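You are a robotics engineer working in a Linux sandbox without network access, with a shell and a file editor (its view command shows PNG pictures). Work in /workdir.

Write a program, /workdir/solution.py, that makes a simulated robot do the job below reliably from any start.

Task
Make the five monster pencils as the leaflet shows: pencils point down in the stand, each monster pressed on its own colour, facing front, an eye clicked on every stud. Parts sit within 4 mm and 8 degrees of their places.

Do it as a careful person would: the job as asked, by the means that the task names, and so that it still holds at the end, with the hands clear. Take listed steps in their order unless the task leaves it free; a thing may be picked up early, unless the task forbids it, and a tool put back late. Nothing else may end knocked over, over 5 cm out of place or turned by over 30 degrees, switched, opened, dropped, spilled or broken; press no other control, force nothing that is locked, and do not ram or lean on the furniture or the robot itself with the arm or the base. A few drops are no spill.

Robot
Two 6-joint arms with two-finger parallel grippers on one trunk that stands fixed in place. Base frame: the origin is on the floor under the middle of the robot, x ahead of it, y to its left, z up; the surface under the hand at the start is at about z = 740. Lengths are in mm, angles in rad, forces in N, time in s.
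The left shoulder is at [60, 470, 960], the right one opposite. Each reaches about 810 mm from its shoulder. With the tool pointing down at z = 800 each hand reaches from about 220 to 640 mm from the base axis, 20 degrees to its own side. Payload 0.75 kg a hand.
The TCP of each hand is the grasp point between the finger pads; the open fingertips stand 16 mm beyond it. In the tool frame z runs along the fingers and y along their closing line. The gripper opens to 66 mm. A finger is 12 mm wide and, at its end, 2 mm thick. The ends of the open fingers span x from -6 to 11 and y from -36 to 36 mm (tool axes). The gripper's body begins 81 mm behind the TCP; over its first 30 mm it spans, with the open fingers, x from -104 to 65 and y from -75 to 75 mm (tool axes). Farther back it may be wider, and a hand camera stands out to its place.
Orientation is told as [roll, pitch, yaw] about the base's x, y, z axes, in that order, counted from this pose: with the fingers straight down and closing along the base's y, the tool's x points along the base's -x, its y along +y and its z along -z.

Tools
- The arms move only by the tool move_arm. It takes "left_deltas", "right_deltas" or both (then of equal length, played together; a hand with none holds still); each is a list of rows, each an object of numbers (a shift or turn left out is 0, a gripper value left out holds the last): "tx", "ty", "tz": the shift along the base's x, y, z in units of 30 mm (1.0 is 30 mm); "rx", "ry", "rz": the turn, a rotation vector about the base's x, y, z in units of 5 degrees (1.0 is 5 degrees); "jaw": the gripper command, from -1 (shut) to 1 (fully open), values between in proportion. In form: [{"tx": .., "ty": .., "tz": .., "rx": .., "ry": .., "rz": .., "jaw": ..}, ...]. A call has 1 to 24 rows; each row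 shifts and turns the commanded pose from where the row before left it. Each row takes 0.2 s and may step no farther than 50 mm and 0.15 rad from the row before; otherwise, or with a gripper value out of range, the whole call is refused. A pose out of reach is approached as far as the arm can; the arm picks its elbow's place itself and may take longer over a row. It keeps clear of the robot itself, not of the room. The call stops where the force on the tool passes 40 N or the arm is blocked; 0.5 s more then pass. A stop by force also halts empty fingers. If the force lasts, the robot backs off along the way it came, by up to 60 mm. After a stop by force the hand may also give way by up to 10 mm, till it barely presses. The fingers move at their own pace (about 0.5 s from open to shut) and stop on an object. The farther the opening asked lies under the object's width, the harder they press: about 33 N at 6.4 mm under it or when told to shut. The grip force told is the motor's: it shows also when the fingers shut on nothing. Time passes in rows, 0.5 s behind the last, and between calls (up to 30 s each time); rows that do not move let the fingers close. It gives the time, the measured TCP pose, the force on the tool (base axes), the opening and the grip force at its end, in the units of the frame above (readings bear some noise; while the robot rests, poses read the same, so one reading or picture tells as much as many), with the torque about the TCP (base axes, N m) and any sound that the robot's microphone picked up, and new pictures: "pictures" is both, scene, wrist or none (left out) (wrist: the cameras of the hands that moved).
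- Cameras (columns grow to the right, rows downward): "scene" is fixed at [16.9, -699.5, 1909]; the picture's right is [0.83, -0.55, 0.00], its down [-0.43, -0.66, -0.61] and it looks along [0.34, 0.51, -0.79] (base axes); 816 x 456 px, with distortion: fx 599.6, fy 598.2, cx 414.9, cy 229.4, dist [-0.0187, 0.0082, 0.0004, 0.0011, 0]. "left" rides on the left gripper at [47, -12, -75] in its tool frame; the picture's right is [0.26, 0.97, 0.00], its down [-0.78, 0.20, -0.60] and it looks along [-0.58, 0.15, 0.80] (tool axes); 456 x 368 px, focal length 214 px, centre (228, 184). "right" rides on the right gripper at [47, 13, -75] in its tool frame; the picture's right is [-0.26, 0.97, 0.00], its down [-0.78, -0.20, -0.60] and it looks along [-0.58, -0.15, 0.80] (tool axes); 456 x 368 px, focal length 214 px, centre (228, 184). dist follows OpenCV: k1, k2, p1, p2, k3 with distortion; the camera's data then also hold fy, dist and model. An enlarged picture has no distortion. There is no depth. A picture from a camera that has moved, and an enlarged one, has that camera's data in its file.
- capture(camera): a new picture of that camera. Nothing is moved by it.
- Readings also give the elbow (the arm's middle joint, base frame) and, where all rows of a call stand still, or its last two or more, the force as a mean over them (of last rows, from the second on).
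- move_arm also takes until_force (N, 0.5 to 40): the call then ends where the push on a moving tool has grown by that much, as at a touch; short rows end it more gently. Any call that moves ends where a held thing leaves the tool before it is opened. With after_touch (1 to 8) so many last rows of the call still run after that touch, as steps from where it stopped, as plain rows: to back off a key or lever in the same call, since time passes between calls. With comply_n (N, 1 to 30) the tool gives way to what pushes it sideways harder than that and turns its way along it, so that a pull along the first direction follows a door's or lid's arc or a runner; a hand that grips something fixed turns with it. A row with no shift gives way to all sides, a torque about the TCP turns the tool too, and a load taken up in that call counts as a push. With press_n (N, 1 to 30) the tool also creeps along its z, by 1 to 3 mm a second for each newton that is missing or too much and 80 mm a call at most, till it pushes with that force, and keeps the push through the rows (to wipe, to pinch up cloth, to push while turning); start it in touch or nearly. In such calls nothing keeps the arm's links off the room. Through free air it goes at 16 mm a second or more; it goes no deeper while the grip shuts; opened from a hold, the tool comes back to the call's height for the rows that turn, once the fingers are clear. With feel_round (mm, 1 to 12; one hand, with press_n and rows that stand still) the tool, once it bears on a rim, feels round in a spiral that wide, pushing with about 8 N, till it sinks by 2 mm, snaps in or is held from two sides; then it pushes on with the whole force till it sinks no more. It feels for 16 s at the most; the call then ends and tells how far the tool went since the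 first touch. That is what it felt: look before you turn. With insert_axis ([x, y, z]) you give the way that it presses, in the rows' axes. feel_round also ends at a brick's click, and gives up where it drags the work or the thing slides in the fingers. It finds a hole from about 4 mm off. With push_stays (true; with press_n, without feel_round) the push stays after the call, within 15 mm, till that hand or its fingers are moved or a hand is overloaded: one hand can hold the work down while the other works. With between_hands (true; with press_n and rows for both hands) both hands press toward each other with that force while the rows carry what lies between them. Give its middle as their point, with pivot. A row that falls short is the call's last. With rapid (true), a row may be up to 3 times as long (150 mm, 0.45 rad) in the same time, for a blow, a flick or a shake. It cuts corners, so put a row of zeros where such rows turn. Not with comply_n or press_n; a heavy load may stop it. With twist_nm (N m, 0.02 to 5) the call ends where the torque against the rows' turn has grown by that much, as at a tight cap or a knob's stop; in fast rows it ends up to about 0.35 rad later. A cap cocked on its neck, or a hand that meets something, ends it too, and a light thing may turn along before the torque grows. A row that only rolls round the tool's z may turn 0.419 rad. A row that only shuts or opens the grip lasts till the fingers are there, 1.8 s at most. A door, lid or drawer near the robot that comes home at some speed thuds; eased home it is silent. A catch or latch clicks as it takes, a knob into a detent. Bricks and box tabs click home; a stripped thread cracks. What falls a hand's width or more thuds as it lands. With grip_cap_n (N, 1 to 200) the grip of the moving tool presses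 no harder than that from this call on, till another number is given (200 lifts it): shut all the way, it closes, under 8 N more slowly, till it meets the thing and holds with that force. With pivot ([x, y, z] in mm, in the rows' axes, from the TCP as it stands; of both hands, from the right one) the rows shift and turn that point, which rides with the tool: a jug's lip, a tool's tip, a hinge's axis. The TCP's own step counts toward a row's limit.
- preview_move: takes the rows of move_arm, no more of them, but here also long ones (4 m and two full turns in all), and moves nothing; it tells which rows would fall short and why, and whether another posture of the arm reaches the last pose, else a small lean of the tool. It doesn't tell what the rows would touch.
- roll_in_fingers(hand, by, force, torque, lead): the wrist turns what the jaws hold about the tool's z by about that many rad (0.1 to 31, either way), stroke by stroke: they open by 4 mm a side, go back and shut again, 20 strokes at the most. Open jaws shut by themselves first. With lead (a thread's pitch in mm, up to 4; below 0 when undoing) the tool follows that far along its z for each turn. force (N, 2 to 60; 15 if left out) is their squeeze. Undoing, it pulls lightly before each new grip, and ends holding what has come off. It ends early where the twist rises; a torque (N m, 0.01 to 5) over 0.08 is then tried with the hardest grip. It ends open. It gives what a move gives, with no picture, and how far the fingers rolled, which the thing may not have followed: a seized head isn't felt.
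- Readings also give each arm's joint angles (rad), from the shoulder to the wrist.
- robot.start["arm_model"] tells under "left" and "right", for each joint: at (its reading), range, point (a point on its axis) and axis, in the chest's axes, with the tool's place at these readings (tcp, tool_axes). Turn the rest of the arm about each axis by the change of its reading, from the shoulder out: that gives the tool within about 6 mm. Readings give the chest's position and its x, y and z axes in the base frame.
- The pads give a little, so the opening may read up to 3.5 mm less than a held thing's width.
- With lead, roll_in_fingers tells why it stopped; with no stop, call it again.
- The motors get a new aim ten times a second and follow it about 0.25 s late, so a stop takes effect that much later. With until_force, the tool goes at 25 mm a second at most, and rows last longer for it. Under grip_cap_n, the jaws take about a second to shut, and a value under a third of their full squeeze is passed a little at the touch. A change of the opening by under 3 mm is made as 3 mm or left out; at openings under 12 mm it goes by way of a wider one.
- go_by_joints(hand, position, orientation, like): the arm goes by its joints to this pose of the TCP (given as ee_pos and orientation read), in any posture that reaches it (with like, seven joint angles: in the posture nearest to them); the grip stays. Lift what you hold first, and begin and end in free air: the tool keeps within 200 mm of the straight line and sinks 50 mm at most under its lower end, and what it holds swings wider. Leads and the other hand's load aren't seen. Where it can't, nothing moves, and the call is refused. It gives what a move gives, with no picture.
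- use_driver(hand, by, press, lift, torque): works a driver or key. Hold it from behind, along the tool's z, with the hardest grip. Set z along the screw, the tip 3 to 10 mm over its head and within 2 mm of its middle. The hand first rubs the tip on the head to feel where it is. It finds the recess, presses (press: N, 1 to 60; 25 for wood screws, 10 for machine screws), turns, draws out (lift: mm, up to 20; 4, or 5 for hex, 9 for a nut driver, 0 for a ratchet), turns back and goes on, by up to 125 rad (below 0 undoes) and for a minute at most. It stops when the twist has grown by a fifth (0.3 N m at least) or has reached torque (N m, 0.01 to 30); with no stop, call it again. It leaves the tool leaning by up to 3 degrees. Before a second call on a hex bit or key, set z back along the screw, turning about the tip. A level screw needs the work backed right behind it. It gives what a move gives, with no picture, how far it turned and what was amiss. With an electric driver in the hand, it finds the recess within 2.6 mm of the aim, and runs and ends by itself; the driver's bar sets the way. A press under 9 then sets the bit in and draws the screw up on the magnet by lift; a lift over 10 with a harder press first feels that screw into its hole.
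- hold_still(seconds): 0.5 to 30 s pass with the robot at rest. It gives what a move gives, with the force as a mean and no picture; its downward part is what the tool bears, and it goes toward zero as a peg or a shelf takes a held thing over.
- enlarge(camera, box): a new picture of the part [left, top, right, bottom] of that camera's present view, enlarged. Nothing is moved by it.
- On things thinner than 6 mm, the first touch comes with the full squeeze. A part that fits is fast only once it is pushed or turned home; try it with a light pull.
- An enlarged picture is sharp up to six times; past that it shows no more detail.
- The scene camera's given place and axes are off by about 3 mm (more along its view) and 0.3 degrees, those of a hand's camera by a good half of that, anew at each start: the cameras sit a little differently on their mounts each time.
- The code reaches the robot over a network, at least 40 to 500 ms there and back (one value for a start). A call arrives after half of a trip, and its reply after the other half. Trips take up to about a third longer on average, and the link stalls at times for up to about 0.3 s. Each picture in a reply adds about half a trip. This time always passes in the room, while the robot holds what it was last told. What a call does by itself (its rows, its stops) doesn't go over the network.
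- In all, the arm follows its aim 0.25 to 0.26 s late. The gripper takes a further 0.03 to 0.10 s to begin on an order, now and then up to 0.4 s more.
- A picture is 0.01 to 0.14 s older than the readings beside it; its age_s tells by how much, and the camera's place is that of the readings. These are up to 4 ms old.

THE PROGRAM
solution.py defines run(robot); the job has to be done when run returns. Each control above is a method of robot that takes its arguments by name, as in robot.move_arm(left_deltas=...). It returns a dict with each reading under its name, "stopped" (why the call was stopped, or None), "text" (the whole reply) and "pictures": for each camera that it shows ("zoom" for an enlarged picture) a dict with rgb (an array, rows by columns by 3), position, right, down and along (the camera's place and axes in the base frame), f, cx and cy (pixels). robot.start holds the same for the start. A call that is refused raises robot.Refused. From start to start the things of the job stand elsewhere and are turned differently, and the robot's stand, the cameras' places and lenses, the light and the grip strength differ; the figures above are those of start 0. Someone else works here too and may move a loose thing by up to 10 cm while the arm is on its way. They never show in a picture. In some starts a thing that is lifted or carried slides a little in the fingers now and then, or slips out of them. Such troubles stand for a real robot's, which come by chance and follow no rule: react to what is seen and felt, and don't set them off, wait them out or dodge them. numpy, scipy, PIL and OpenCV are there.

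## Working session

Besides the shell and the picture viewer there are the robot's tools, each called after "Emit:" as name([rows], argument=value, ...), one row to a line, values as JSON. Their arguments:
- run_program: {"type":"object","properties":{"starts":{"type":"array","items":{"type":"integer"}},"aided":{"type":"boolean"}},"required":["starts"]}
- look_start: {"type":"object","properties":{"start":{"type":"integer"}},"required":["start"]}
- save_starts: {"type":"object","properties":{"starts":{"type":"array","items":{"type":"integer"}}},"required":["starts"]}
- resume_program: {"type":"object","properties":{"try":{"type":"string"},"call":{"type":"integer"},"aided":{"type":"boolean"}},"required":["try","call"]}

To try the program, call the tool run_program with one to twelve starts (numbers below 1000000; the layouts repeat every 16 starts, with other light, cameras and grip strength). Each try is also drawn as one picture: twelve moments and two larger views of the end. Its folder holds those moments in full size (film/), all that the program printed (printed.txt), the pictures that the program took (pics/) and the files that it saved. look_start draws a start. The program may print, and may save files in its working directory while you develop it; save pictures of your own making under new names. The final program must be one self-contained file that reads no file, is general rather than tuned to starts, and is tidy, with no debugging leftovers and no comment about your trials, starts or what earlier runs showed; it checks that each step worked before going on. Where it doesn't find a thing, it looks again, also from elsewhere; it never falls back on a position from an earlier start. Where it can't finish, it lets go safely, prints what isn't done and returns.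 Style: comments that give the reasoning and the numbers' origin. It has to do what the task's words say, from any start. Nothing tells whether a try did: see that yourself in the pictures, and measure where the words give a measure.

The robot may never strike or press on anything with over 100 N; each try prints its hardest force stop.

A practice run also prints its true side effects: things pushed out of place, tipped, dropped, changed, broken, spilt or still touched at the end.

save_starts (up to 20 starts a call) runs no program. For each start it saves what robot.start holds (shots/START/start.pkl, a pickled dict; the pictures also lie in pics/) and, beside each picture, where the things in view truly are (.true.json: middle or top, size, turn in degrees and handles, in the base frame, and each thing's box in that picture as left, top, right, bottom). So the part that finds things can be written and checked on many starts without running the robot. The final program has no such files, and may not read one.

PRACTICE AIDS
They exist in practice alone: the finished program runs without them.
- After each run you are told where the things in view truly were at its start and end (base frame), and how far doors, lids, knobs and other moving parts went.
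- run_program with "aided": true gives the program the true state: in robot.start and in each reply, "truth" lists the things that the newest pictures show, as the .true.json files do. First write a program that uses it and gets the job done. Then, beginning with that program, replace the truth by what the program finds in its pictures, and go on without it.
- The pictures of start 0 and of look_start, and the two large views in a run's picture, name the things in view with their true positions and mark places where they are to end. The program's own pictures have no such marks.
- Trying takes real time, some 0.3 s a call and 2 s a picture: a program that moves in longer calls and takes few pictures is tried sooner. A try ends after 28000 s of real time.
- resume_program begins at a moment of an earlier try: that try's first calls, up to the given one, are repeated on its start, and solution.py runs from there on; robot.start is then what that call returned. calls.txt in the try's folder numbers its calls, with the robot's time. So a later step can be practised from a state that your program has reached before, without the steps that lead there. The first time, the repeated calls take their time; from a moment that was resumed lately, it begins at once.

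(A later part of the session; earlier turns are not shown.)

```bash
cd /workdir; cat src/k_job.py; cat dev/off.py; cat dev/fake.py
```

```text
# ---------------------------------------------------------------- taking and putting down

WIDTHS = {'pencil': (3, 10), 'monster': (24, 52), 'eye': (13, 23)}      # the opening on each, least and most


def check_hold(arm):
    least, most = WIDTHS[arm.held.kind]
    if not least < arm.gap < most:
        raise Trouble('the %s is not in the %s hand' % (arm.lose(), arm.name))


def grasp(arm, part, grip):
    """Come at a part from above, measure it with this hand's camera and grip it."""
    p, R = grip.pose(part.place, part.axes)
    out = way_out(R)
    arm.rig.other(arm).park()
    if arm.gap < OPEN - 4:
        arm.fingers(OPEN)
    if part.kind == 'pencil':
        arm.travel(arm.joints(p + LIFT * UP, R), hold=2)
        inspect_pencil(arm.rig.kept(arm.view(arm.picture())), part, part.axes[:, 1])  #dev
        #final inspect_pencil(arm.view(arm.picture()), part, part.axes[:, 1])
    elif part.kind == 'monster':
        top = sight_twice(arm, p + LIFT * out, R, part.place + FLANGE * UP,
                          lambda view, guess, reach: sight_crown(view, part, guess, reach)[0], 12)
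        part.move(top - FLANGE * UP, part.axes)
    else:
        part.move(sight_twice(arm, p + 36 * out, R, part.place, sight_ball, 12), part.axes)
    p, R = grip.pose(part.place, part.axes)
    arm.slide(p + 28 * out, R, jaw=grips_for(part.kind)[2], hold=1)
    arm.settle(grip.at, part.place + 25 * out, R, (1.5, 1.5, 5, 0.04, 0.04, 0.04), 2)
    arm.slide(p + 4 * out, R, step=6, hold=1)
    arm.settle(grip.at, part.place, R, (0.6, 0.6, 1, 0.025, 0.025, 0.025), 6)
    if part.kind != 'pencil': arm.zoom(part.place, 30)  #dev
    was = arm.local(part.place)  #dev
    arm.fingers(0)
    log('   gripped', part, arm.gap, was - grip.at, arm.local(part.place) - grip.at, gap_to_truth(arm.rig, part))  #dev
    arm.hold(part)
    arm.origin = part.place, part.axes
    arm.grip.at[1] = 0      # the pads have centred it
    check_hold(arm)


def take(arm, part, grip):
    grasp(arm, part, grip)
    if part.kind != 'pencil': arm.zoom(part.place, 30)  #dev
    start, R = part.place, arm.pose()[1]
    if part.kind == 'monster':      # it jams on its peg unless it is drawn off upright
        arm.draw(arm.grip.at, UP, 26)
    arm.slide(start + LIFT * UP - R @ arm.grip.at, R, step=8, hold=1)
    check_hold(arm)
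    log('   lifted', part.place - start, gap_to_truth(arm.rig, part))  #dev


def let_go(arm, friction=None):
    """Ease off, open, and draw the hand up; by the readings while the fingers are beside the part."""
    at, part = arm.grip.at, arm.held
    if friction is not None:
        arm.relax(at, friction)
    log('   relaxed', part.place, np.degrees(heading(part.axes[:, 0])), arm.force, arm.gap, gap_to_truth(arm.rig, part))  #dev
    arm.lose()
    arm.fingers(min(arm.gap + (9 if part.kind == 'eye' else 18), OPEN))
    log('   opened', arm.where(at) - part.place, arm.gap, gap_to_truth(arm.rig, part))  #dev
    if part.kind == 'pencil' and part.placed:
        arm.retreat(-45 * arm.pose()[1][:, 2])
        return
    out = way_out(arm.pose()[1])
    arm.draw(at, out, 12)
    arm.retreat((28 if part.kind == 'eye' else 55) * out)


def touch_down(arm, point, target, R, free, depth, most, aside):
    """Lower a point of the tool through a target, to `depth` under it or till it bears with `most` N.

    Down to `free` over the target nothing can touch, so the lag there is friction alone; it goes
    lower only once it is within `aside` of the line, and slowly. Gives that friction.
    """
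    arm.slide(target + (free + 22) * UP - R @ point, R, step=8, hold=1)
    arm.rig.heard, lags, waited = '', [], 0
    for _ in range(40):
        off, before = arm.where(point) - target, arm.lag(point)
        wait = free < off[2] < free + 3 and norm(off[:2]) > aside and waited < 4
        waited += wait
        sink = 0.1 if wait else 2.5 if -10 < off[2] < free + 9 else 5
        arm.nudge(point, target, R, (aside, aside, 1, 0.025, 0.025, 0.03), sink)
        height, lag = arm.where(point)[2] - target[2], arm.lag(point)
        if free < height < off[2] - 1 or not lags and height < off[2] - 1:
            lags += [before, lag]
        log('    down', arm.where(point) - target, np.degrees(turn_between(R, arm.pose()[1])), 'lag', arm.lag(point), arm.force)  #dev
        usual = max(lags) if lags and height < free + 6 else 17     # the most that any posture has in free air
        if 'snap' in arm.rig.heard or height < -depth or lag > usual + most:
            break
    return max(lags, default=0.)


def press(arm, point, target, R, friction, aside):
    """Press on toward a target till a snap is heard, with 26 N at most. Gives whether it was."""
    for _ in range(24):
        if 'snap' in arm.rig.heard or arm.lag(point) > friction + 26 or arm.force[2] > 32:
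            break
        arm.nudge(point, target, R, (aside, aside, 1, 0.015, 0.015, 0.015), 4)
        log('    press', arm.where(point) - target, np.degrees(turn_between(R, arm.pose()[1])), 'lag', arm.lag(point), arm.force)  #dev
    log('   CLICK' if 'snap' in arm.rig.heard else '   NO CLICK', arm.where(point) - target)  #dev
    return 'snap' in arm.rig.heard


def withdraw(arm, point, friction, far):
    """Take a part back up that has not gone in."""
    log('   BLOCKED')  #dev
    arm.relax(point, friction)
    arm.draw(point, UP, far)
    check_hold(arm)


def put_down(arm, place, axes):
    """Set the held part down on the mat and let go of it."""
    part, (p, R) = arm.held, arm.grip.pose(place, axes)
    arm.rig.other(arm).park()
    arm.travel(arm.joints(p + LIFT * UP, R), hold=1)
    check_hold(arm)
    let_go(arm, touch_down(arm, arm.grip.at, place, R, 6, 8, 3, 1.5))
    part.move(place, axes)


def fetch(rig, part, placing):
    """Get a part into a hand that can place it, by way of the mat if need be. Gives the arm."""
    for _ in range(3):
        if part.kind != 'pencil' and not part.known:
            (inspect_eye if part.kind == 'eye' else inspect_monster)(rig, part)
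        arm, grip, stop = choose(rig, part, placing)
        take(arm, part, grip)
        if stop is None:
            return arm
        put_down(arm, *stop)
    raise Trouble('no hand can bring the %s to its place' % part)


def fetch_turned(rig, part, place, turned, extra, solids, rise):
    """Fetch a part that may go to its place with any of the `turned` axes, each at an extra cost.

    Gives the arm, and the axes that suit the grip it got.
    """
    placing = np.min([efforts(rig, part.kind, place, axes, solids, rise) + e for axes, e in zip(turned, extra)], 0)
    arm = fetch(rig, part, placing)
    costs = [effort(arm, arm.grip.only(None), place, axes, solids, grips_for(part.kind)[2], rise)[0] for axes in turned]
    return arm, turned[np.argmin(costs + extra)]


# ---------------------------------------------------------------- the leaflet's steps

def stand_pencil(rig, pencil):
    world, turns = rig.world, np.radians(np.arange(-40, 21, 10))
    rise = PENCIL_LENGTH / 2 - HOLE_DEPTH       # of a standing pencil's middle over its hole
    home = world.hole(pencil.colour) + rise * UP
    arm, axes = fetch_turned(rig, pencil, home, turn(2, turns), np.abs(turns), world.solids([pencil]), 78)
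    arm.travel(arm.joints(*arm.grip.pose(home + 78 * UP, axes)), hold=1)
    for _ in range(2):
        check_hold(arm)
        hole = sight_hole(arm, pencil)
        rig.other(arm).park()
        point, R = arm.grip.at - PENCIL_LENGTH / 2 * arm.grip.axes[:, 2], axes @ arm.grip.axes.T
        friction = touch_down(arm, point, hole, R, 3, HOLE_DEPTH - 9, 7, 1)
        log('   depth', arm.where(point) - hole)  #dev
        if arm.where(point)[2] < hole[2] - 25:      # from there it slides home by itself
            break
        withdraw(arm, point, friction, hole[2] + 24 - arm.where(point)[2])
    else:
        raise Trouble('the %s does not go into its hole' % pencil)
    check_hold(arm)
    pencil.placed = True
    let_go(arm, friction)
    pencil.move(home, np.eye(3))


def check_pencil(rig, pencil):
    """Its end has to show over its hole."""
    top = pencil.place + PENCIL_LENGTH / 2 * UP
    seen = sight_top(face(rig, top, (-60, -50, -40), from_above, [pencil]).zoom(top, 36), pencil.colour, top, 16)
    log('   top', seen.point - top, seen.score, true(rig, 'pencil', pencil.place))  #dev
    if seen.score < 0.22:
        raise Trouble('the %s is not seen in its hole' % pencil)
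    pencil.checked = True


def press_monster(rig, monster):
    """Press a monster on. Where no arm reaches so, it goes on turned and is set right afterward."""
    world, colour, turns = rig.world, monster.colour, np.radians(np.arange(-50, 51, 10))
    top = upright = world.hole(colour) + (PENCIL_LENGTH - HOLE_DEPTH) * UP
    arm, axes = fetch_turned(rig, monster, top, world.front() @ turn(2, turns), turns ** 2 + 0.8 * (turns != 0),
                             world.solids([monster, world.pencils[colour]]), 66)
    p, R = arm.grip.pose(top + (34 - SOCKET) * UP, axes)
    socket = arm.grip.at + SOCKET * arm.grip.axes[:, 2]
    log('   yaw', np.degrees(heading(axes[:, 0])))  #dev
    for _ in range(2):
        top = sight_twice(arm, p, R, top, lambda view, guess, reach: sight_top(view, colour, guess, reach), 14)
        check_hold(arm)
        arm.zoom(monster.place, 30); log('   hover', top - upright, gap_to_truth(rig, monster), true(rig, 'pencil', world.pencils[colour].place))  #dev
        friction = touch_down(arm, socket, top, R, 3, 6, 5, 0.5)
        if arm.where(socket)[2] < top[2] - 5:
            break
        withdraw(arm, socket, friction, 12)
    else:
        raise Trouble('the %s does not go onto its pencil' % monster)
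    # A leaning pencil would be wedged in its hole, so the push brings it half way upright.
    if not press(arm, socket, np.r_[(top + upright)[:2] / 2, top[2]], R, friction, 1.2):
        withdraw(arm, socket, friction, 36)
        raise Trouble('the %s does not click' % monster)
    monster.placed = True
    let_go(arm, friction)


def turn_front(rig, monster):
    """See that a monster sits on its pencil with all its eyes so far, and turn it till it faces front."""
    world, (grips, liking, _) = rig.world, grips_for('monster')
    for attempt in range(4):
        above = inspect_monster(rig, monster)
        for stud, eye in list(monster.eyes.items()):
            ball = sight_ball(above, eye.place, 7)
            pupil = sight_pupil(above, ball.point + monster.axes @ PUPIL, 6); b = ball.at_height(eye.place[2]) - pupil.at_height(eye.place[2] + PUPIL[2]); log('   has eye', ball.score, pupil.score, np.degrees(heading(b)), norm(b[:2]), true(rig, 'eye', eye.place))  #dev
            if ball.score < 0.2:
                world.eyes.remove(monster.eyes.pop(stud))
                raise Trouble('the %s has lost an eye' % monster)
        askew = abs(wrap(heading(monster.axes[:, 0]) - heading(world.front()[:, 0])))
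        if askew < np.radians(3.5 + attempt):       # the leaflet allows 8, and the look is good to 2
            monster.checked = True
            return
        solids = world.solids([monster, world.pencils[monster.colour]])
        # the shut fingers, too, have to pass the eyes
        shut = [effort(arm, grips, monster.place, monster.axes, solids, 34, 0) for arm in rig.arms]
        costs = 2 * liking + shut + sum(efforts(rig, 'monster', monster.place, a, solids) for a in (monster.axes, world.front()))
        arm, grip = cheapest(rig, monster, costs)
        grasp(arm, monster, grip)
        place, start, swing = monster.place, arm.pose()[1], turn_between(monster.axes, world.front())
        for share in np.linspace(0, 1, int(askew / 0.12) + 2)[1:]:
            arm.nudge(arm.grip.at, place, rotation(share * swing) @ start, (0.7, 0.7, 1, 0.02, 0.02, 0.01))
            log('    turn', monster.place - place, np.degrees(turn_between(world.front(), monster.axes)), arm.force)  #dev
        arm.settle(arm.grip.at, place, rotation(swing) @ start, (1.5, 1.5, 2, 0.03, 0.03, 0.01), 3)
        let_go(arm)
    raise Trouble('the %s does not stay facing front' % monster)


def seating(rig, monster, stud, beside):
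    """The cost of each arm and grip for an eye on a stud, with eyes on the studs `beside` it."""
    solids = rig.world.solids([monster]) + [solid(monster.stud(k) + EYE_HEIGHT * UP, radius=EYE_RADIUS) for k in beside]
    return efforts(rig, 'eye', monster.stud(stud) + EYE_HEIGHT * UP, rig.world.front(), solids, 32)


def press_eye(rig, monster):
    """Click an eye on a bare stud, with its pupil to the front.

    Two eyes are only 4 apart, too little for a finger: the stud that is easier to get at beside
    an eye is left for last. The eye that suits it best is taken.
    """
    world, bare = rig.world, monster.bare_studs()
    loose = {eye: taking(rig, eye) for eye in world.eyes if not eye.placed}
    if not loose:
        raise Trouble('no loose eye is to be seen')
    if len(bare) == 2:
        fetching = np.minimum(np.min(list(loose.values()), 0), 4 + grips_for('eye')[1])
        bare.sort(key=lambda first: np.min(fetching + seating(rig, monster, 1 - first, [first])))
    stud, placing = bare[0], seating(rig, monster, bare[0], [])
    while True:
        eye = min(loose, key=lambda eye: min(np.min(loose[eye] + placing), 4 + loose[eye].min()))
        if eye.known:
            break
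        inspect_eye(rig, eye)
        loose[eye] = taking(rig, eye)
    arm = fetch(rig, eye, placing)

    def sight(view, guess, reach):
        from_crown = monster.stud(stud) - monster.place - FLANGE * UP
        crown, angle = sight_crown(view, monster, guess - from_crown, reach)
        return sight_stud(view, monster.colour, crown.point + turn(2, angle) @ from_crown, 4)

    foot = arm.grip.at - EYE_HEIGHT * arm.grip.axes[:, 2]
    for _ in range(2):
        p, R = arm.grip.pose(monster.stud(stud) + (EYE_HEIGHT + 32) * UP, world.front())
        flange = sight_twice(arm, p, R, monster.stud(stud), sight, 16)
        monster.move(monster.place + flange - monster.stud(stud), monster.axes)
        check_hold(arm)
        arm.zoom(eye.place, 30); log('   hover', stud, gap_to_truth(rig, eye), gap_to_truth(rig, monster))  #dev
        friction = touch_down(arm, foot, flange, R, 7, 0, 5, 0.4)
        arm.zoom(flange + 10 * UP, 30); log('   at', gap_to_truth(rig, eye), gap_to_truth(rig, monster))  #dev
        # The pin is 5 high: an eye that bears higher than that has missed it.
        if arm.where(foot)[2] < flange[2] + 4.2 and press(arm, foot, flange, R, friction, 0.7) or 'snap' in rig.heard:
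            break
        withdraw(arm, foot, friction, 12)
    else:
        raise Trouble('the eye does not click onto the %s' % monster)
    eye.placed, monster.eyes[stud], monster.finished = True, eye, False
    let_go(arm, friction)
    ball = sight_ball(arm.zoom(eye.place, 40), eye.place, 12)
    log('   left', ball.point - eye.place, ball.score, gap_to_truth(rig, eye), true(rig, 'monster', monster.place), true(rig, 'eye', eye.place))  #dev
    monster.move(monster.place + (ball.point - monster.stud(stud)) * [1, 1, 0], monster.axes)
    if ball.score < 0.2 or 'pop' in rig.heard:
        turn_front(rig, monster)


def check_finished(rig, monster):
    """Pressing the eyes on may have turned it."""
    turn_front(rig, monster)
    monster.finished = True


"""offline: load a survey run and calibrate"""
import os,sys,pickle; os.environ['LOGF']='/dev/null'; exec(open('/workdir/solution.py').read()); OUT=sys.stdout
sys.path.insert(0,'/workdir/dev'); from u import grid
class FakeRobot:
    def __init__(s,n): s.start=pickle.load(open(f'/workdir/shots/{n%16}/start.pkl','rb'))
def survey_of(run):
    D=pickle.load(open(f'/workdir/runs/{run}/D.pkl','rb')); rig=Rig(FakeRobot(int(run.split('start')[1])),World()); shots=[]
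    for name,reading,rgb,mount,lens,truth in D:
        arm=rig.arms[name=='right']; arm.mount=arm.told_mount=mount; arm.lens=lens; arm.reading=reading
        v=arm.view(dict(rgb=rgb,f=lens[0],cx=lens[1][0],cy=lens[1][1])); v.truth=truth; shots.append((arm,reading,v))
    return rig,shots
def mk(d):
    v=View.__new__(View); v.__dict__.update(d); return v
def views_of(r): return [mk(d) for n,d in pickle.load(open(f'/tmp/{r}.pkl','rb'))]
def loadv(run):
    L=[]
    with open(f'/workdir/runs/{run}/views.pkl','rb') as f:
        while 1:
            try: L.append(mk(pickle.load(f)))
            except EOFError: break
    return L
def patch(v,c,half,n=120):
    z=unit(c-v.place); x=unit(np.cross(z,UP)); y=np.cross(z,x); g=np.linspace(-half,half,n)
    return v.sample(c+g[None,:,None]*x+g[:,None,None]*y)
def save(ims,n,f='/tmp/a.png'): cv2.imwrite(f,grid([np.ascontiguousarray(i[...,::-1]) if i.ndim==3 else i for i in ims],n))
def survey_views(run): return [mk({**d,'arm':n}) for n,d in pickle.load(open(f'/workdir/runs/{run}/survey.pkl','rb'))]
SHIFT={0:(0,0),8:(0,0),10:(0,0),12:(0,0),1:(-50,0),3:(-50,0),2:(-50,50),4:(-100,150),5:(0,50),6:(-50,100),14:(-50,100),7:(-100,0),9:(-100,0),11:(0,100),13:(0,100),15:(-100,100)}
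TP=dict(purple=233,red=271,blue=309,green=347,orange=385); TM=dict(green=(530,-242,-81),orange=(530,-317,-93),purple=(615,-205,-90),red=(615,-280,-85),blue=(615,-355,-104))
def surveyed(run):
    S,cal,marks,T=pickle.load(open(f'/workdir/runs/{run}/S.pkl','rb')); n=int(run.split('start')[1]); rig=Rig(FakeRobot(n),World())
    for a,(o,m) in zip(rig.arms,cal): a.offset,a.mount=o,m
    return rig,[(rig.arms[nm=='right'],r,p) for nm,r,p in S],marks,T,np.r_[SHIFT[n%16],0]
R22=['022_start%d'%n for n in (8,20,23,27,30,31,34,44)]
def top(m): return np.ascontiguousarray(np.clip(m,0,255).astype(np.uint8).swapaxes(0,1)[::-1,::-1])
def prep(r):
    rig,shots,marks,T,d=surveyed(r)
    for arm in rig.arms:
        V=[a.view(p,q) for a,q,p in shots if a is arm][:6]
        m=Mosaic(V,np.array([440.,100-200*arm.side,749]),(120,200),8); px=m.rgb[m.seen&(m.value<250)]; b=px[:,2]/px[:,0]; g=np.median((px/px.mean(1,keepdims=True))[b>np.median(b)],0); arm.balance=1/g
    return [a.view(p,q) for a,q,p in shots],marks,T,d
def old(n):
    V=loadv(f'021_start{n}'); S=survey_views(f'021_start{n}')
    for v in V+S: v.open=np.ones(v.rgb.shape[:2],np.uint8)
    m=Mosaic([S[k] for k in (12,13,14,15)],np.array([440.,-100,749]),(120,200),8); px=m.rgb[m.seen&(m.value<250)&(m.value>70)]; b=px[:,2]/px[:,0]; g=np.median((px/px.mean(1,keepdims=True))[b>np.median(b)],0)
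    for v in V: v.rgb=np.minimum(v.rgb/g,255).astype(np.uint8)
    return V
def mark(v,c,half,n,*pts):
    im=patch(v,c,half,n).copy(); z=unit(c-v.place); x=unit(np.cross(z,UP)); y=np.cross(z,x)
    for p,r in pts:
        d=p-v.place; d=d*((c-v.place)@z)/(d@z)+v.place-c; cv2.circle(im,(int(16*((d@x+half)/2/half*(n-1))),int(16*((d@y+half)/2/half*(n-1)))),int(16*r*n/2/half),(0,255,0),1,cv2.LINE_AA,4)
    return im
import base64
class Rb: start={}
def ck(r,n): return restore(Rb,base64.b64encode(open(f'/workdir/runs/{r}/ck_{n}.pkl','rb').read()))
"""kinematic smoke test without vision: python3 dev/fake.py layout"""
import sys,os
exec(open('/workdir/dev/off.py').read()); os.chdir('/tmp'); OUT=open('/tmp/fake%s.txt'%sys.argv[1],'w',buffering=1)
n=int(sys.argv[1]); d=np.r_[SHIFT[n%16],0]
class Fake:
    class Refused(Exception): pass
    def __init__(s):
        s.start=pickle.load(open(f'/workdir/shots/{n%16}/start.pkl','rb')); s.t=0; s.pics=0; s.gap={'left':66,'right':66}; s.q={}
    def move_arm(s,**k):
        r={'stopped':None,'text':''}
        for a in rig.arms:
            q=s.q.setdefault(a.name,a.reading.copy()); rows=k.get(a.name+'_deltas',[]); assert len(rows)<=24
            p,R=a.chain(q)[2:]
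            for row in rows:
                t=30*np.array([row.get(x,0) for x in('tx','ty','tz')]); w=np.radians(5)*np.array([row.get(x,0) for x in('rx','ry','rz')]); assert norm(t)<50 and norm(w)<0.15,(t,w)
                p=p+t; R=rotation(w)@R; s.t+=.2
                for _ in range(3):
                    _,_,p0,R0=a.chain(q); q=q+np.linalg.solve(a.jacobian(q),np.r_[p-p0,turn_between(R0,R)])
                if 'jaw' in row:
                    g=(row['jaw']+1)*33
                    if g<1:
                        part=min(rig.world.parts(),key=lambda P:norm(P.place-p)); g={'pencil':6,'monster':38,'eye':17.3}[part.kind]
                    s.gap[a.name]=g
            s.q[a.name]=q; x=s.__dict__.setdefault('x'+a.name,q+SAG); x=np.clip(x,q+SAG-PLAY/2,q+SAG+PLAY/2); s.__dict__['x'+a.name]=x
            _,_,p,R=a.chain(x)
            r.update({a.name+'_joint angles':np.insert(x,2,0),a.name+'_ee_pos':p,a.name+'_orientation':Rotation.from_matrix(R@DOWNWARD).as_euler('xyz'),a.name+'_finger_gap':s.gap[a.name],a.name+'_force':[0,0,0]})
            if a.held and rows and a.held.place[2]>900:
                z=(p+R@a.grip.at)[2]
                if z<{'monster':931,'eye':963,'pencil':0}[a.held.kind] and norm((p[:2]-rig.world.holes[:,:2]),axis=1).min()<30: r['text']='heard: snap'
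        s.t+=.7; r['time']=s.t; return r
robot=Fake(); rig=Rig(robot,World()); _log=log; log=lambda *a: None if a[0]=="    >>" else _log(*a)
class DV:
    def __init__(s,a): p,R=a.pose(); s.place=p+R@a.mount[0]; robot.pics+=1
def zoom(a,point,half):
    at,l=a.pixel(a.local(point))
    if (at<0).any() or (at>a.lens[2]).any(): raise Trouble('camera does not face')
    m=np.minimum(at,a.lens[2]-at).min()/l
    if m<14: log('MARGIN',m)
    return DV(a)
Arm.zoom=zoom; Arm.picture=lambda a:None; Arm.view=lambda a,p:DV(a); Rig.kept=lambda s,v:v
S=lambda v,g:Sighting(v.place,g,1.)
sight_ball=sight_pupil=lambda v,g,r:S(v,g); sight_stud=sight_top=sight_shaft=lambda v,c,g,r:S(v,g); sight_crown=lambda v,m,g,r,t=0:(S(v,g),0.)
face_turn=lambda v,c,p,a,t:(heading(rig.world.monsters[c].axes[:,0]),1.); inspect_pencil=lambda *a:None; checkpoint=lambda *a:None
def inspect_eye(rig,e): face(rig,e.place,(-75,-67,-59),from_above,[e]).zoom(e.place,36); e.known=True; e.move(e.place,turn(2,heading(e.axes[:,0])))
class Mosaic:
    def __init__(s,v,c,*a): s.c=c; s.at=np.zeros((1,1,2))
    ring=blur=lambda *a:1; grey=0
    def best(s,x): return s.c,1
def survey_again(*a): pass
w=rig.world; w.surveyed=True; w.holes=np.array([[525,20+66*k,805.] for k in (2,1,0,-1,-2)])+d
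old=ck('023_start7','pencils').world; w.fixtures=[f+np.r_[d-[-100,0,0],np.zeros(13)] for f in old.fixtures[:1]]
for c in COLOURS:
    w.pencils[c].move(np.array([507.,TP[c],767])+d,lying(old.pencils[c].axes[:,2] if 0 else np.array([1.,0,0]))); w.monsters[c].move(np.array([*TM[c][:2],792.])+d,turn(2,np.radians(TM[c][2]+90))); w.pegs[c]=w.monsters[c].place
    p=w.pencils[c]; w.fixtures+=[solid(p.place+p.axes@[11,0,al],(8,22,7),0,p.axes) for al in(-42,48)]+[solid(w.pegs[c]-20*UP,(0,0,20),4)]
rng=np.random.default_rng(n)
for i,xy in enumerate([(432,-120),(432,-172),(432,-223),(432,-276),(377,-145),(377,-199),(377,-250),(377,-302)]): w.eyes.append(Part('eye','white',np.r_[xy,758.7]+d,turn(2,rng.uniform(-3,3) if i==n%8 else 0.)))
rig.time=0
for a in rig.arms: a.aim=a.reading-SAG; robot.q[a.name]=a.aim.copy()
t=time.time(); work(rig); print(n,'calls',rig.calls,'sim',round(robot.t),'pics',robot.pics,'cpu',round(time.time()-t),'undone',len(undone(w)))
```

```bash
cd /workdir; ls runs | tail -8; grep -n "^==" runs/031_start71/o.txt | tail -12; awk '/== press_eye/{c++} c>=1' runs/031_start71/o.txt | grep -v "travel\|look \|draw\|face \|CHECKP" | cut -c1-190 | head -75
```

```text
030_start48
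030_start52
030_start55
030_start59
031_start64
031_start68
031_start71
031_start75
329:== press_monster green monster time 894.3
394:== turn_front green monster time 1008.1
402:== press_monster purple monster time 1038.7
465:== turn_front purple monster time 1158.8
472:== press_monster orange monster time 1173.7
531:== turn_front orange monster time 1276.0
538:== press_monster blue monster time 1299.6
600:== turn_front blue monster time 1400.0
629:== press_monster red monster time 1480.6
683:== turn_front red monster time 1573.8
712:== press_eye green monster time 1652.6
830:== press_eye green monster time 1920.2
== press_eye green monster time 1652.6
   eye [ 331.8 -105.4  756.7] -164.97 scores 0.94 0.58 9.53 ([332.0, -108.0, 758.0], 195.0, 0)
  choose 1.74 1.74 None
  grip white eye left az 80.0 tilt 20.0 slant 19.6 xz -0.0 cost 1.74
   twice [ 330.7 -104.1  759.4] dz 2.66 miss 0.04 scores 0.83 0.88
   settle left 0 [ 0.8 -0.8 -1.6] [-0.  -0.3 -0.1]
   settle left 1 [-0.4 -0.6  0.3] [-0.   0.3  0.1]
   gripped white eye 17.3 [-0.5  0.6 -0.1] [-1.2 -1.9 -0.3] ('T', array([-1.3,  2.9, -1.6]), -363, 6)
   lifted [ 1.1 -1.7 45.9] ('T', array([-1.2,  1.2, -0.8]), -364, 6)
   twice [412.6 160.6 949.1] dz -0.71 miss 0.16 scores 0.89 0.88
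   hover 0 ('T', array([ 2.7,  3.6, -1.3]), -4, 5) ('T', array([-2.4,  3.6, -1.9]), 3, 5)
    down [ 0.3  0.  24.9] [0.9 0.3 0.2] lag 7.42 [-4.8  4.6 -1.2]
    down [ 0.2  0.3 19.5] [1.4 0.6 0.4] lag 8.0 [ 1.5 -2.4  3.6]
    down [-0.3  1.  12.6] [2.  0.9 0.7] lag 9.34 [-9.5 11.  -3.3]
    down [0.4 0.3 9.3] [2.2 1.1 0.7] lag 7.41 [-9.  10.8 -3.6]
    down [-0.2 -0.3  9.3] [2.2 1.1 0.6] lag 7.52 [-8.3 10.7 -3.7]
    down [ 0.1 -0.7  8.7] [2.2 1.1 0.6] lag 8.84 [-2.9  4.   1.6]
    down [ 0.5 -0.3  7.9] [2.4 0.9 0.6] lag 8.94 [ 2.2 -1.8  3.8]
    down [ 0.2 -0.6  7.1] [2.4 0.9 0.6] lag 8.78 [-5.5  6.8 -0.8]
    down [ 0.1 -0.7  6.9] [2.5 0.9 0.6] lag 8.74 [1.1 0.6 3.1]
    down [0.7 0.1 5.2] [2.8 0.8 1. ] lag 9.89 [0.4 0.2 3. ]
    down [-0.4  0.7  2.8] [3.1 1.2 0.6] lag 11.04 [-0.1  0.9  3.3]
    down [-0.5 -0.2  2. ] [3.1 1.1 0.6] lag 12.69 [-1.2  3.6  5.7]
    down [ 0.4 -0.7  1.3] [3.  0.9 0.5] lag 14.54 [ 0.3 -0.9  7.6]
   at ('T', array([ 3.2,  3.4, -1. ]), -4, 9) ('T', array([-1.4,  4.6, -0.9]), 4, 5)
    press [1.3 0.1 0.1] [3.4 0.5 1. ] lag 16.81 [ 2.9 -4.2 14. ]
    press [ 0.2 -0.1 -0.4] [3.1 1.3 0.7] lag 20.29 [-6.6  4.8 16.3]
    press [ 0.2 -0.1 -0.7] [2.5 1.9 1. ] lag 24.01 [-6.2  7.3 17.2]
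    press [ 0.1 -0.4 -0.8] [2.3 2.1 1. ] lag 27.43 [-3.9  2.7 21. ]
    press [ 1.1 -1.  -1.2] [2.1 1.9 0.9] lag 30.85 [-6.1  3.5 23.3]
    press [ 1.3 -1.  -1.3] [2.1 1.9 0.8] lag 34.31 [-10.2   9.5  23.6]
    press [ 1.4 -0.9 -1.7] [2.1 1.9 1. ] lag 37.64 [-6.   5.2 28.4]
   NO CLICK [ 1.4 -0.9 -1.7]
   BLOCKED
   twice [412.7 159.9 949.6] dz 0.51 miss 0.17 scores 0.89 0.87
   hover 0 ('T', array([ 2.9,  3.4, -1.7]), -3, 3) ('T', array([-2.3,  3.9, -1.4]), 3, 5)
    down [ 0.2 -0.3 24.7] [0.6 0.2 0.4] lag 7.92 [ 2.5 -1.1  2.2]
    down [-0.2 -0.1 18.1] [1.2 0.8 0.4] lag 7.57 [-5.1  5.5 -0.2]
    down [-0.4 -0.  15.1] [1.5 1.  0.4] lag 9.72 [ 1.4 -0.7  2.8]
    down [-0.7  0.4 10.2] [2.  1.3 0.7] lag 8.25 [-6.2  7.7 -1.5]
    down [-0.2  0.2  9.5] [1.9 1.3 0.7] lag 10.01 [-1.8  2.1  1.2]
    down [ 0.6 -0.6  5. ] [2.1 1.4 0.9] lag 8.3 [-8.3  9.  -2. ]
    down [0.3 1.1 2.7] [2.7 1.5 0.9] lag 9.82 [ 2.3 -2.1  4.3]
    down [-0.   0.8  0.3] [2.8 1.5 1.3] lag 9.99 [-2.8  4.   3.8]
    down [-0.3  0.4  0.1] [2.8 1.7 0.9] lag 12.13 [-6.2  6.8  4.1]
    down [ 0.4 -0.2 -0.6] [2.6 1.6 0.9] lag 13.85 [-4.5  5.   7.1]
   at ('T', array([ 2.4,  3.2, -2.3]), -3, 4) ('T', array([-1.3,  3.9, -0.4]), 4, 5)
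    press [ 0.6 -0.6 -1.1] [2.6 1.5 1.3] lag 16.62 [-6.2  5.7 10.1]
    press [ 1.1 -1.1 -1.4] [2.6 1.6 0.9] lag 19.18 [-7.6  6.4 13.2]
    press [ 1.  -1.2 -1.6] [2.6 1.6 0.9] lag 22.48 [-5.9  5.  16.3]
    press [ 0.7 -1.3 -1.7] [2.8 1.5 0.8] lag 25.9 [-5.6  4.7 19.3]
    press [ 0.7 -1.1 -1.8] [2.9 1.5 0.8] lag 29.44 [ 2.3 -4.4 29.4]
    press [ 0.3 -0.7 -2.1] [2.8 1.8 0.9] lag 33.02 [-4.2  2.6 29.9]
    press [ 0.8  0.5 -2.5] [2.6 2.2 1.1] lag 36.67 [-10.7   8.7  30.1]
   NO CLICK [ 0.8  0.5 -2.5]
   BLOCKED
    >> 853 heard: snap
TROUBLE the eye does not click onto the green monster 857
    >> 865 stopped in row 24 (left hand): the force on the tool passed its limit at 44 N (the readings are from after the stop); the commanded pose is now the measured one
TROUBLE the left arm was stopped: stopped in row 24 (left hand): the force on the tool passed its limit at 44 N (the readings are from after the stop); the commanded pose is now the measured
    >> 866 heard: pop
    >> 866 stopped in row 11 (left hand): the force on the tool passed its limit at 48 N (the readings are from after the stop); the commanded pose is now the measured one
TROUBLE the left arm was stopped: stopped in row 11 (left hand): the force on the tool passed its limit at 48 N (the readings are from after the stop); the commanded pose is now the measured
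    down [ 0.4 -1.  36.4] [-0.8 -0.5  0.1] lag 47.31 [-6.5  9.3 18.6]
   relaxed [278.2  99.7 803.9] 29.72 [  7.3 -10.4  -4. ] 15.6 ('T', array([ 3.2,  5.7, -8.1]), -2, 24)
   opened [-0.7 -0.4  0.3] 24.5 False
  stand [424.  23. 803.] 0.54
  eyes [([324.0, -166.0], 0.36), ([270.0, -138.0], 0.36), ([326.0, -216.0], 0.35), ([329.0, -291.0], 0.32), ([270.0, -245.0], 0.32), ([271.0, -202.0], 0.31), ([269.0, -300.0], 0.31), ([535.0
== press_eye green monster time 1920.2
   eye [546.7  67.9 756.7] -23.5 scores 0.35 0.0 12.76 ([263.0, 151.0, 758.0], 54.0, 72)
TROUBLE the eye is not where it was 914
Not done: the green monster lacks an eye.
Not done: the purple monster lacks an eye.
Not done: the purple monster lacks an eye.
Not done: the orange monster lacks an eye.
```

```bash
cd /workdir; for r in runs/03[01]_start*; do grep -q "white eye" $r/o.txt && echo $r && awk '/== press_eye/{c++} c>=1' $r/o.txt | grep "grip white\|gripped white\|lifted\|hover\|  at \|CLICK\|TROUB\|left \[" | grep -v settle | sed 's/array//g; s/white eye//; s/  */ /g' | cut -c1-150; done | head -90
```

```text
runs/031_start68
 grip left az -40.0 tilt 12.0 slant -3.08 xz -0.2 cost 0.16
 travel left [301.5 -67. 814.3] 1 room 29.42
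 travel left [333.4 -15. 808.7] 0 room 18.65
 gripped 17.4 [-1. -1.2 -1.7] [-1.9 -1. -2.2] ('T', ([3.9, 0.2, 0.1]), 1, 0)
 lifted [-3.1 -0.3 45.6] ('T', ([ 4.9, -0.1, -0.3]), 1, 1)
 travel left [ 429.1 338.7 1002.3] 2 room 24.15
 travel left [ 423.1 276.6 1008.3] 0 room 36.94
 hover 0 ('T', ([0.9, 1.2, 1.4]), 1, 0) ('T', ([0.4, 0.6, 0.8]), 2, 4)
 at ('T', ([ 3.5, -0.2, 1.3]), 16, 3) ('T', ([-0.6, 0.6, 1.8]), 2, 5)
 travel left [ 436.6 336.2 1001.2] 0 room 22.25
 travel left [ 425.2 276.3 1006.1] 0 room 34.92
 hover 0 ('T', ([ 3.2, -0.4, 2.2]), 16, 1) ('T', ([0.8, 0.6, 0.8]), 3, 4)
 at ('T', ([ 3.3, -0.3, 0.8]), 16, 2) ('T', ([0.8, 0.6, 1.8]), 3, 4)
TROUBLE the eye does not click onto the green monster 1318
 travel left [272.8 103.2 820.4] 2 room 27.91
 travel left [354.9 473.5 980. ] 2 room 22.94
 travel left [354.9 343.5 980. ] 0 room 52.82
 travel left [ 414.9 278.5 1010. ] 0 room 33.65
 travel left [354.9 83.5 980. ] 0 room 28.64
 travel left [354.9 148.5 980. ] 0 room 42.56
 travel left [294.9 213.5 980. ] 0 room 47.07
 travel left [ 414.9 278.5 1010. ] 0 room 34.56
 travel left [ 308.1 406.6 1049.2] 0 room 51.62
 face left [289.2 104. 760.2] 0.59
 travel left [299.9 113.6 802.3] 1 room 23.21
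 grip left az -50.0 tilt 12.0 slant -8.42 xz -0.15 cost 0.18
 travel left [272.9 161.4 819.8] 0 room 19.72
 travel left [281. 96.1 806.5] 0 room 25.27
 gripped 17.4 [-0.5 0. -0.8] [ 0.2 -0.3 -1.1] ('T', ([0.8, 1.8, 0.4]), 0, 1)
 lifted [-0.9 1.4 48.2] ('T', ([0.9, 1.1, 0.7]), 0, 1)
 travel left [417.3 340.5 996.3] 1 room 24.69
 travel left [ 439.3 281. 1008.6] 0 room 36.21
 hover 0 ('T', ([1.5, 0.6, 2.2]), 0, 1) ('T', ([1.6, 0.6, 0.3]), 4, 4)
 at ('T', ([1.1, 1.1, 2. ]), 0, 3) ('T', ([0.6, 0.6, 1.3]), 5, 4)
 CLICK [ 1.2 -0.1 1. ]
 left [-1.2 0.3 -0.6] 0.74 ('T', ([1.9, 1.2, 1.1]), 1, 4) ([416.0, 280.0, 929.0], -3.0, 4) ([417.0, 278.0, 961.0], 3.0, 4)
 face left [334.2 29. 760.2] 0.5
 travel left [319.9 31. 802.3] 2 room 15.76
 face left [280.2 12. 760.2] 0.22
TROUBLE no clear way for the left arm 1425
 travel left [354.9 473.5 980. ] 2 room 17.95
 travel left [354.9 343.5 980. ] 0 room 49.76
 travel left [ 414.9 278.5 1010. ] 1 room 37.16
 travel left [354.9 83.5 980. ] 0 room 23.5
 travel left [354.9 148.5 980. ] 0 room 42.24
 travel left [294.9 213.5 980. ] 0 room 46.95
 travel left [ 414.9 278.5 1010. ] 1 room 33.39
 travel left [ 308.1 406.6 1049.2] 0 room 40.1
 grip left az -130.0 tilt 12.0 slant 3.08 xz -0.2 cost 0.26
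 travel left [271.6 68.9 807.9] 1 room 28.64
 travel left [294.3 8.4 806.3] 0 room 24.02
 gripped 17.4 [-0.1 -0.2 -0.4] [-0.9 -1.6 -1.1] ('T', ([4.5, 1.3, 0. ]), 2, 0)
 lifted [ 1.1 -0.7 47.7] ('T', ([ 4.6, -0.5, -0.3]), 2, 0)
 travel left [ 382.4 251.3 1001. ] 1 room 23.03
 travel left [ 406.4 193.9 1008.4] 0 room 37.2
 hover 1 ('T', ([1.8, 0.5, 2.1]), 2, 1) ('T', ([ 2.5, 1.7, -0.1]), -4, 5)
 at ('T', ([1.9, 0.6, 1.9]), 3, 3) ('T', ([2.5, 2.7, 0.9]), -5, 5)
 CLICK [ 0.9 -0.9 0.7]
 left [-0. 1. -0.5] 0.9 ('T', ([1.4, 1.9, 3.9]), 5, 5) ([420.0, 214.0, 929.0], 6.0, 5) ([423.0, 203.0, 960.0], -1.0, 5)
 grip left az -20.0 tilt 20.0 slant 19.6 xz -0.0 cost 1.5
 travel left [346. 25.4 845.8] 2 room 10.8
 travel left [317.6 29. 805.8] 0 room 16.03
 gripped 17.4 [-0.4 0.2 -0.8] [ 0.7 -0.5 -0.9] ('T', ([4.4, 3.1, 0.2]), 1, 2)
 lifted [-1.4 0.2 46.7] ('T', ([ 5. , 3.2, -0.2]), 0, 2)
 travel left [ 473.1 211.4 1023.9] 2 room 31.89
 travel left [ 412.2 203.8 1003.6] 0 room 13.88
 hover 0 ('T', ([2.1, 2.1, 1. ]), 1, 3) ('T', ([1.2, 0.8, 0.8]), -4, 5)
 at ('T', ([2.9, 3. , 1.5]), 1, 1) ('T', ([1.2, 1.8, 1.8]), -3, 4)
 CLICK [ 0.7 -0.1 0. ]
 left [-0.5 -1. 0.3] 0.55 ('T', ([2. , 2.2, 0.3]), 1, 5) ([420.0, 214.0, 929.0], 5.0, 5) ([421.0, 224.0, 961.0], 3.0, 5)
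 travel left [ 308.1 406.6 1049.2] 0 room 34.27
 grip left az -150.0 tilt 12.0 slant 0.0 xz -0.21 cost 0.31
 travel left [332.8 -73.1 811.2] 2 room 31.7
 travel left [282.5 -35.8 807.5] 0 room 12.52
 gripped 17.4 [-0.1 0.1 -0.6] [ 0.7 -0.6 -0.6] ('T', ([ 5. , 2.9, -0.3]), 0, 0)
 lifted [ 0.8 -0.1 46.8] ('T', ([ 5.7, 2.8, -0.5]), -1, 0)
 travel left [ 385.4 199. 1005.8] 1 room 28.24
 travel left [ 414. 145.9 1007.3] 0 room 28.0
 hover 1 ('T', ([3.3, 1.7, 0.9]), -26, 2) ('T', ([1. , 4. , 1.7]), 0, 4)
 at ('T', ([3.6, 2.8, 1.5]), -26, 2) ('T', ([0. , 5. , 2.7]), -1, 4)
 NO CLICK [ 2.5 -0.4 -87.4]
 travel left [ 388.7 201.2 1006.5] 1 room -18.93
 travel left [ 417.3 148.1 1008. ] 0 room 27.66
 hover 1 ('T', ([ 1.7, 0.8, -0.5]), -16, 59) ('T', ([-1.4, 4.3, 1.5]), 13, 5)
 at ('T', ([1.7, 1.4, 0.4]), -17, 58) ('T', ([-3.4, 6.3, 2.5]), 14, 4)
 NO CLICK [-0.1 -0.9 -2.1]
TROUBLE the eye does not click onto the orange monster 1664
 travel left [277.1 23.2 822.5] 1 room 13.96
 travel left [354.9 473.5 980. ] 2 room 32.64
```

```bash
cd /workdir; grep -h "^   monster" runs/03[01]_start*/o.txt | sed 's/  */ /g' | awk '{print}' | python3 -c "
import sys,re
for l in sys.stdin:
    m=re.search(r'monster \[(.*?)\] (\S+) pair (\S+) scores (\S+) (\S+) (\S+) miss (\S+) lean (\[.*?\]) (.*)',l)
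    if m and float(m[1].split()[2])>900: print(m[2],'pair',m[3],'sc',m[4],m[5],m[6],'miss',m[7],m[8],m[9])
"; grep -n "twice" runs/03[01]_start*/o.txt | awk '{ if ($(NF)<0.45 || $(NF-1)<0.45) print}' | cut -c1-140
```

```text
2.01 pair -0.54 sc 0.83 0.39 0.11 miss 0.58 [ 0. -1.7] ([428.0, 299.0, 929.0], 1.0, 2)
2.23 pair 1.39 sc 0.65 0.35 0.35 miss 0.2 [ 0.1 -2.3] ([435.0, 232.0, 929.0], 2.0, 5)
50.47 pair 52.81 sc 0.69 0.45 0.14 miss 0.41 [ 2.9 -2.4] ([428.0, 160.0, 929.0], 51.0, 5)
26.77 pair 2.59 sc 0.54 0.22 0.13 miss 0.66 [-0. 1.9] ([409.0, 155.0, 929.0], 24.0, 5)
17.86 pair 36.59 sc 0.51 0.41 0.11 miss 3.82 [-3.3 2.7] ([409.0, 155.0, 929.0], 24.0, 5)
10.61 pair 10.84 sc 0.69 0.4 0.13 miss 0.29 [-1.8 3.1] ([413.0, 158.0, 929.0], 8.0, 4)
-3.41 pair -0.82 sc 0.78 0.36 0.1 miss 0.67 [0. 3.2] ([420.0, 160.0, 929.0], 0.0, 3)
8.28 pair 6.64 sc 0.7 0.37 0.17 miss 0.57 [-0.4 2.1] ([419.0, 159.0, 929.0], 9.0, 4)
7.2 pair 6.46 sc 0.96 0.41 0.34 miss 0.67 [ 0. -0.3] ([427.0, 88.0, 929.0], 7.0, 4)
-3.65 pair -4.91 sc 0.56 0.43 0.3 miss 1.07 [-0.1 -0.3] ([413.0, 22.0, 929.0], -4.0, 2)
4.19 pair 1.35 sc 0.64 0.29 0.36 miss 0.02 [-0. 0.1] ([415.0, 20.0, 929.0], 3.0, 3)
0.6 pair 1.24 sc 0.94 0.43 0.05 miss 0.19 [0. 1.5] ([418.0, 156.0, 929.0], 0.0, 3)
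-1.08 pair -0.12 sc 0.64 0.42 0.45 miss 0.2 [0. 1.6] ([423.0, 90.0, 929.0], 1.0, 2)
1.58 pair -0.6 sc 0.64 0.32 0.06 miss 0.33 [ 0. -0.4] ([429.0, 18.0, 929.0], 0.0, 2)
4.26 pair 2.34 sc 0.92 0.56 0.42 miss 0.46 [ 0. -0.6] ([430.0, -49.0, 929.0], 4.0, 2)
0.28 pair 0.36 sc 0.95 0.53 0.41 miss 0.57 [ 0. -1.] ([434.0, -50.0, 929.0], 0.0, 4)
4.26 pair 3.6 sc 0.55 0.35 0.44 miss 0.07 [-0.3 1.4] ([430.0, -108.0, 929.0], 3.0, 3)
1.78 pair -1.32 sc 0.59 0.43 0.41 miss 0.04 [-0. 2.7] ([422.0, -106.0, 929.0], 1.0, 2)
runs/031_start68/o.txt:344:   twice [433.1 -89.8 814. ] dz 0.49 miss 0.17 scores 0.63 0.44
runs/031_start68/o.txt:476:   twice [ 427.6 -168.9  817.7] dz 2.46 miss 0.36 scores 0.46 0.27
runs/031_start68/o.txt:658:   twice [429.2 160.2 952.4] dz 0.37 miss 0.3 scores 0.43 0.52
runs/031_start68/o.txt:742:   twice [407.3 156.  951.2] dz 2.03 miss 0.1 scores 0.41 0.61
runs/031_start68/o.txt:764:   twice [412.  159.9 952.2] dz 0.6 miss 0.05 scores 0.41 0.56
runs/031_start68/o.txt:904:   twice [420.5  12.6 954.7] dz 23.16 miss 2.06 scores 0.01 0.32
runs/031_start68/o.txt:976:   twice [412.3  16.9 931.8] dz 0.26 miss 0.09 scores 0.64 0.41
runs/031_start68/o.txt:1619:   twice [451.4 123.9 893.8] dz -59.37 miss 2.0 scores 0.21 0.23
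runs/031_start68/o.txt:1699:   twice [426.7  82.7 973.9] dz 20.73 miss 4.6 scores 0.09 0.14
runs/031_start71/o.txt:341:   twice [ 431.4 -239.7  813.9] dz 0.51 miss 0.05 scores 0.44 0.47
runs/031_start71/o.txt:500:   twice [423.5  20.1 928.7] dz 0.72 miss 0.02 scores 0.62 0.38
```

```bash
cd /workdir; cat dev/ed.py dev/fakeall.sh; cat build.py; grep -h "grip .* monster\|   yaw" runs/031_start*/o.txt | sed 's/  */ /g' | cut -c1-90 | head -40
```

```text
def sub(f,a,b,cnt=1):
    f='/workdir/src/'+f; s=open(f).read(); assert a in s,(f,a[:60]); open(f,'w').write(s.replace(a,b,cnt))
def between(f,a,b,new):
    f='/workdir/src/'+f; s=open(f).read(); i=s.index(a); j=s.index(b,i) if b else len(s); open(f,'w').write(s[:i]+new+s[j:])
def add(f,t): open('/workdir/src/'+f,'a').write(t)
cd /workdir; for p in "0 4" "1 2" "5 6" "7 11" "15 13"; do for n in $p; do python3 dev/fake.py $n & done; wait; done; for n in 0 4 1 2 5 6 7 11 15 13; do echo $n staged $(grep -c "choose.*array" /tmp/fake$n.txt) $(grep "yaw" /tmp/fake$n.txt | awk '{print $2}') maxcost $(grep "grip .*cost" /tmp/fake$n.txt | awk '{print $NF}' | sort -n | tail -3) look $(grep "look " /tmp/fake$n.txt | awk '{print $NF}' | sort -n | tail -3); grep -E "TROUBLE|Error|line |MARGIN|OVERLAP|BLOCKED|NO CLICK" /tmp/fake$n.txt | head -12; done
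"""python3 build.py [final] [extra files...]: join src/[a-s]_*.py (+ extras) into solution.py"""
import sys,glob,re
final='final' in sys.argv; extra=[a for a in sys.argv[1:] if a.endswith('.py')]; ck=[a for a in sys.argv[1:] if ':' in a]
files=sorted(glob.glob('/workdir/src/[a-s]_*.py'))+['/workdir/src/'+e for e in extra]
out=[]
for f in files:
    for l in open(f):
        if l.rstrip().endswith('#dev'):
            if not final: out.append(l)
        elif l.lstrip().startswith('#final '):
            if final: out.append(l.replace('#final ',''))
        else: out.append(l)
s=''.join(out)
for c in ck:
    import base64,pickle
    r,n=c.split(':'); b=open(f'/workdir/runs/{r}/ck_{n}.pkl','rb').read(); s+='\nBLOB=%r\n'%base64.b64encode(b); print('resume',r,'call',pickle.loads(b)[0])
if final: s=re.sub(r'\n{4,}','\n\n\n',s).rstrip()+'\n'
open('/workdir/solution.py','w').write(s)
 grip green monster right az 90.0 tilt 34.0 slant 0.0 xz -0.56 cost 0.9
 grip green monster left az -78.0 tilt 34.0 slant 0.0 xz -0.56 cost 1.58
 yaw 0.0
 grip purple monster left az -66.0 tilt 34.0 slant 0.0 xz -0.56 cost 3.7
 yaw 0.0
 grip orange monster right az 78.0 tilt 60.0 slant 0.0 xz -0.87 cost 2.84
 yaw 0.0
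 grip orange monster left az -174.0 tilt 34.0 slant 0.0 xz -0.56 cost 2.28
 yaw 51.0
 grip orange monster left az 0.0 tilt 34.0 slant 0.0 xz -0.56 cost 0.9
 grip orange monster left az -102.0 tilt 28.0 slant 0.0 xz -0.47 cost 2.59
 grip orange monster left az -102.0 tilt 34.0 slant 0.0 xz -0.56 cost 1.72
 grip orange monster left az -84.0 tilt 28.0 slant 0.0 xz -0.47 cost 1.37
 grip blue monster right az 84.0 tilt 46.0 slant 0.0 xz -0.72 cost 1.42
 yaw 5.0
 grip red monster right az 90.0 tilt 40.0 slant 0.0 xz -0.64 cost 0.96
 yaw 5.0
 grip red monster right az 84.0 tilt 40.0 slant 0.0 xz -0.64 cost 0.96
 yaw 3.5
 grip red monster right az 90.0 tilt 40.0 slant 0.0 xz -0.64 cost 1.23
 grip green monster right az 66.0 tilt 52.0 slant 0.0 xz -0.79 cost 2.92
 yaw 0.5
 grip purple monster right az 72.0 tilt 40.0 slant 0.0 xz -0.64 cost 1.62
 yaw 0.5
 grip orange monster right az 90.0 tilt 40.0 slant 0.0 xz -0.64 cost 1.02
 yaw 0.5
 grip blue monster right az 90.0 tilt 34.0 slant 0.0 xz -0.56 cost 0.97
 yaw 0.5
 grip blue monster right az 90.0 tilt 34.0 slant 0.0 xz -0.56 cost 1.27
 grip red monster right az 90.0 tilt 34.0 slant 0.0 xz -0.56 cost 0.93
 yaw 0.5
 grip red monster right az 90.0 tilt 34.0 slant 0.0 xz -0.56 cost 1.32
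 grip green monster right az 0.0 tilt 28.0 slant 0.0 xz -0.47 cost 0.59
```

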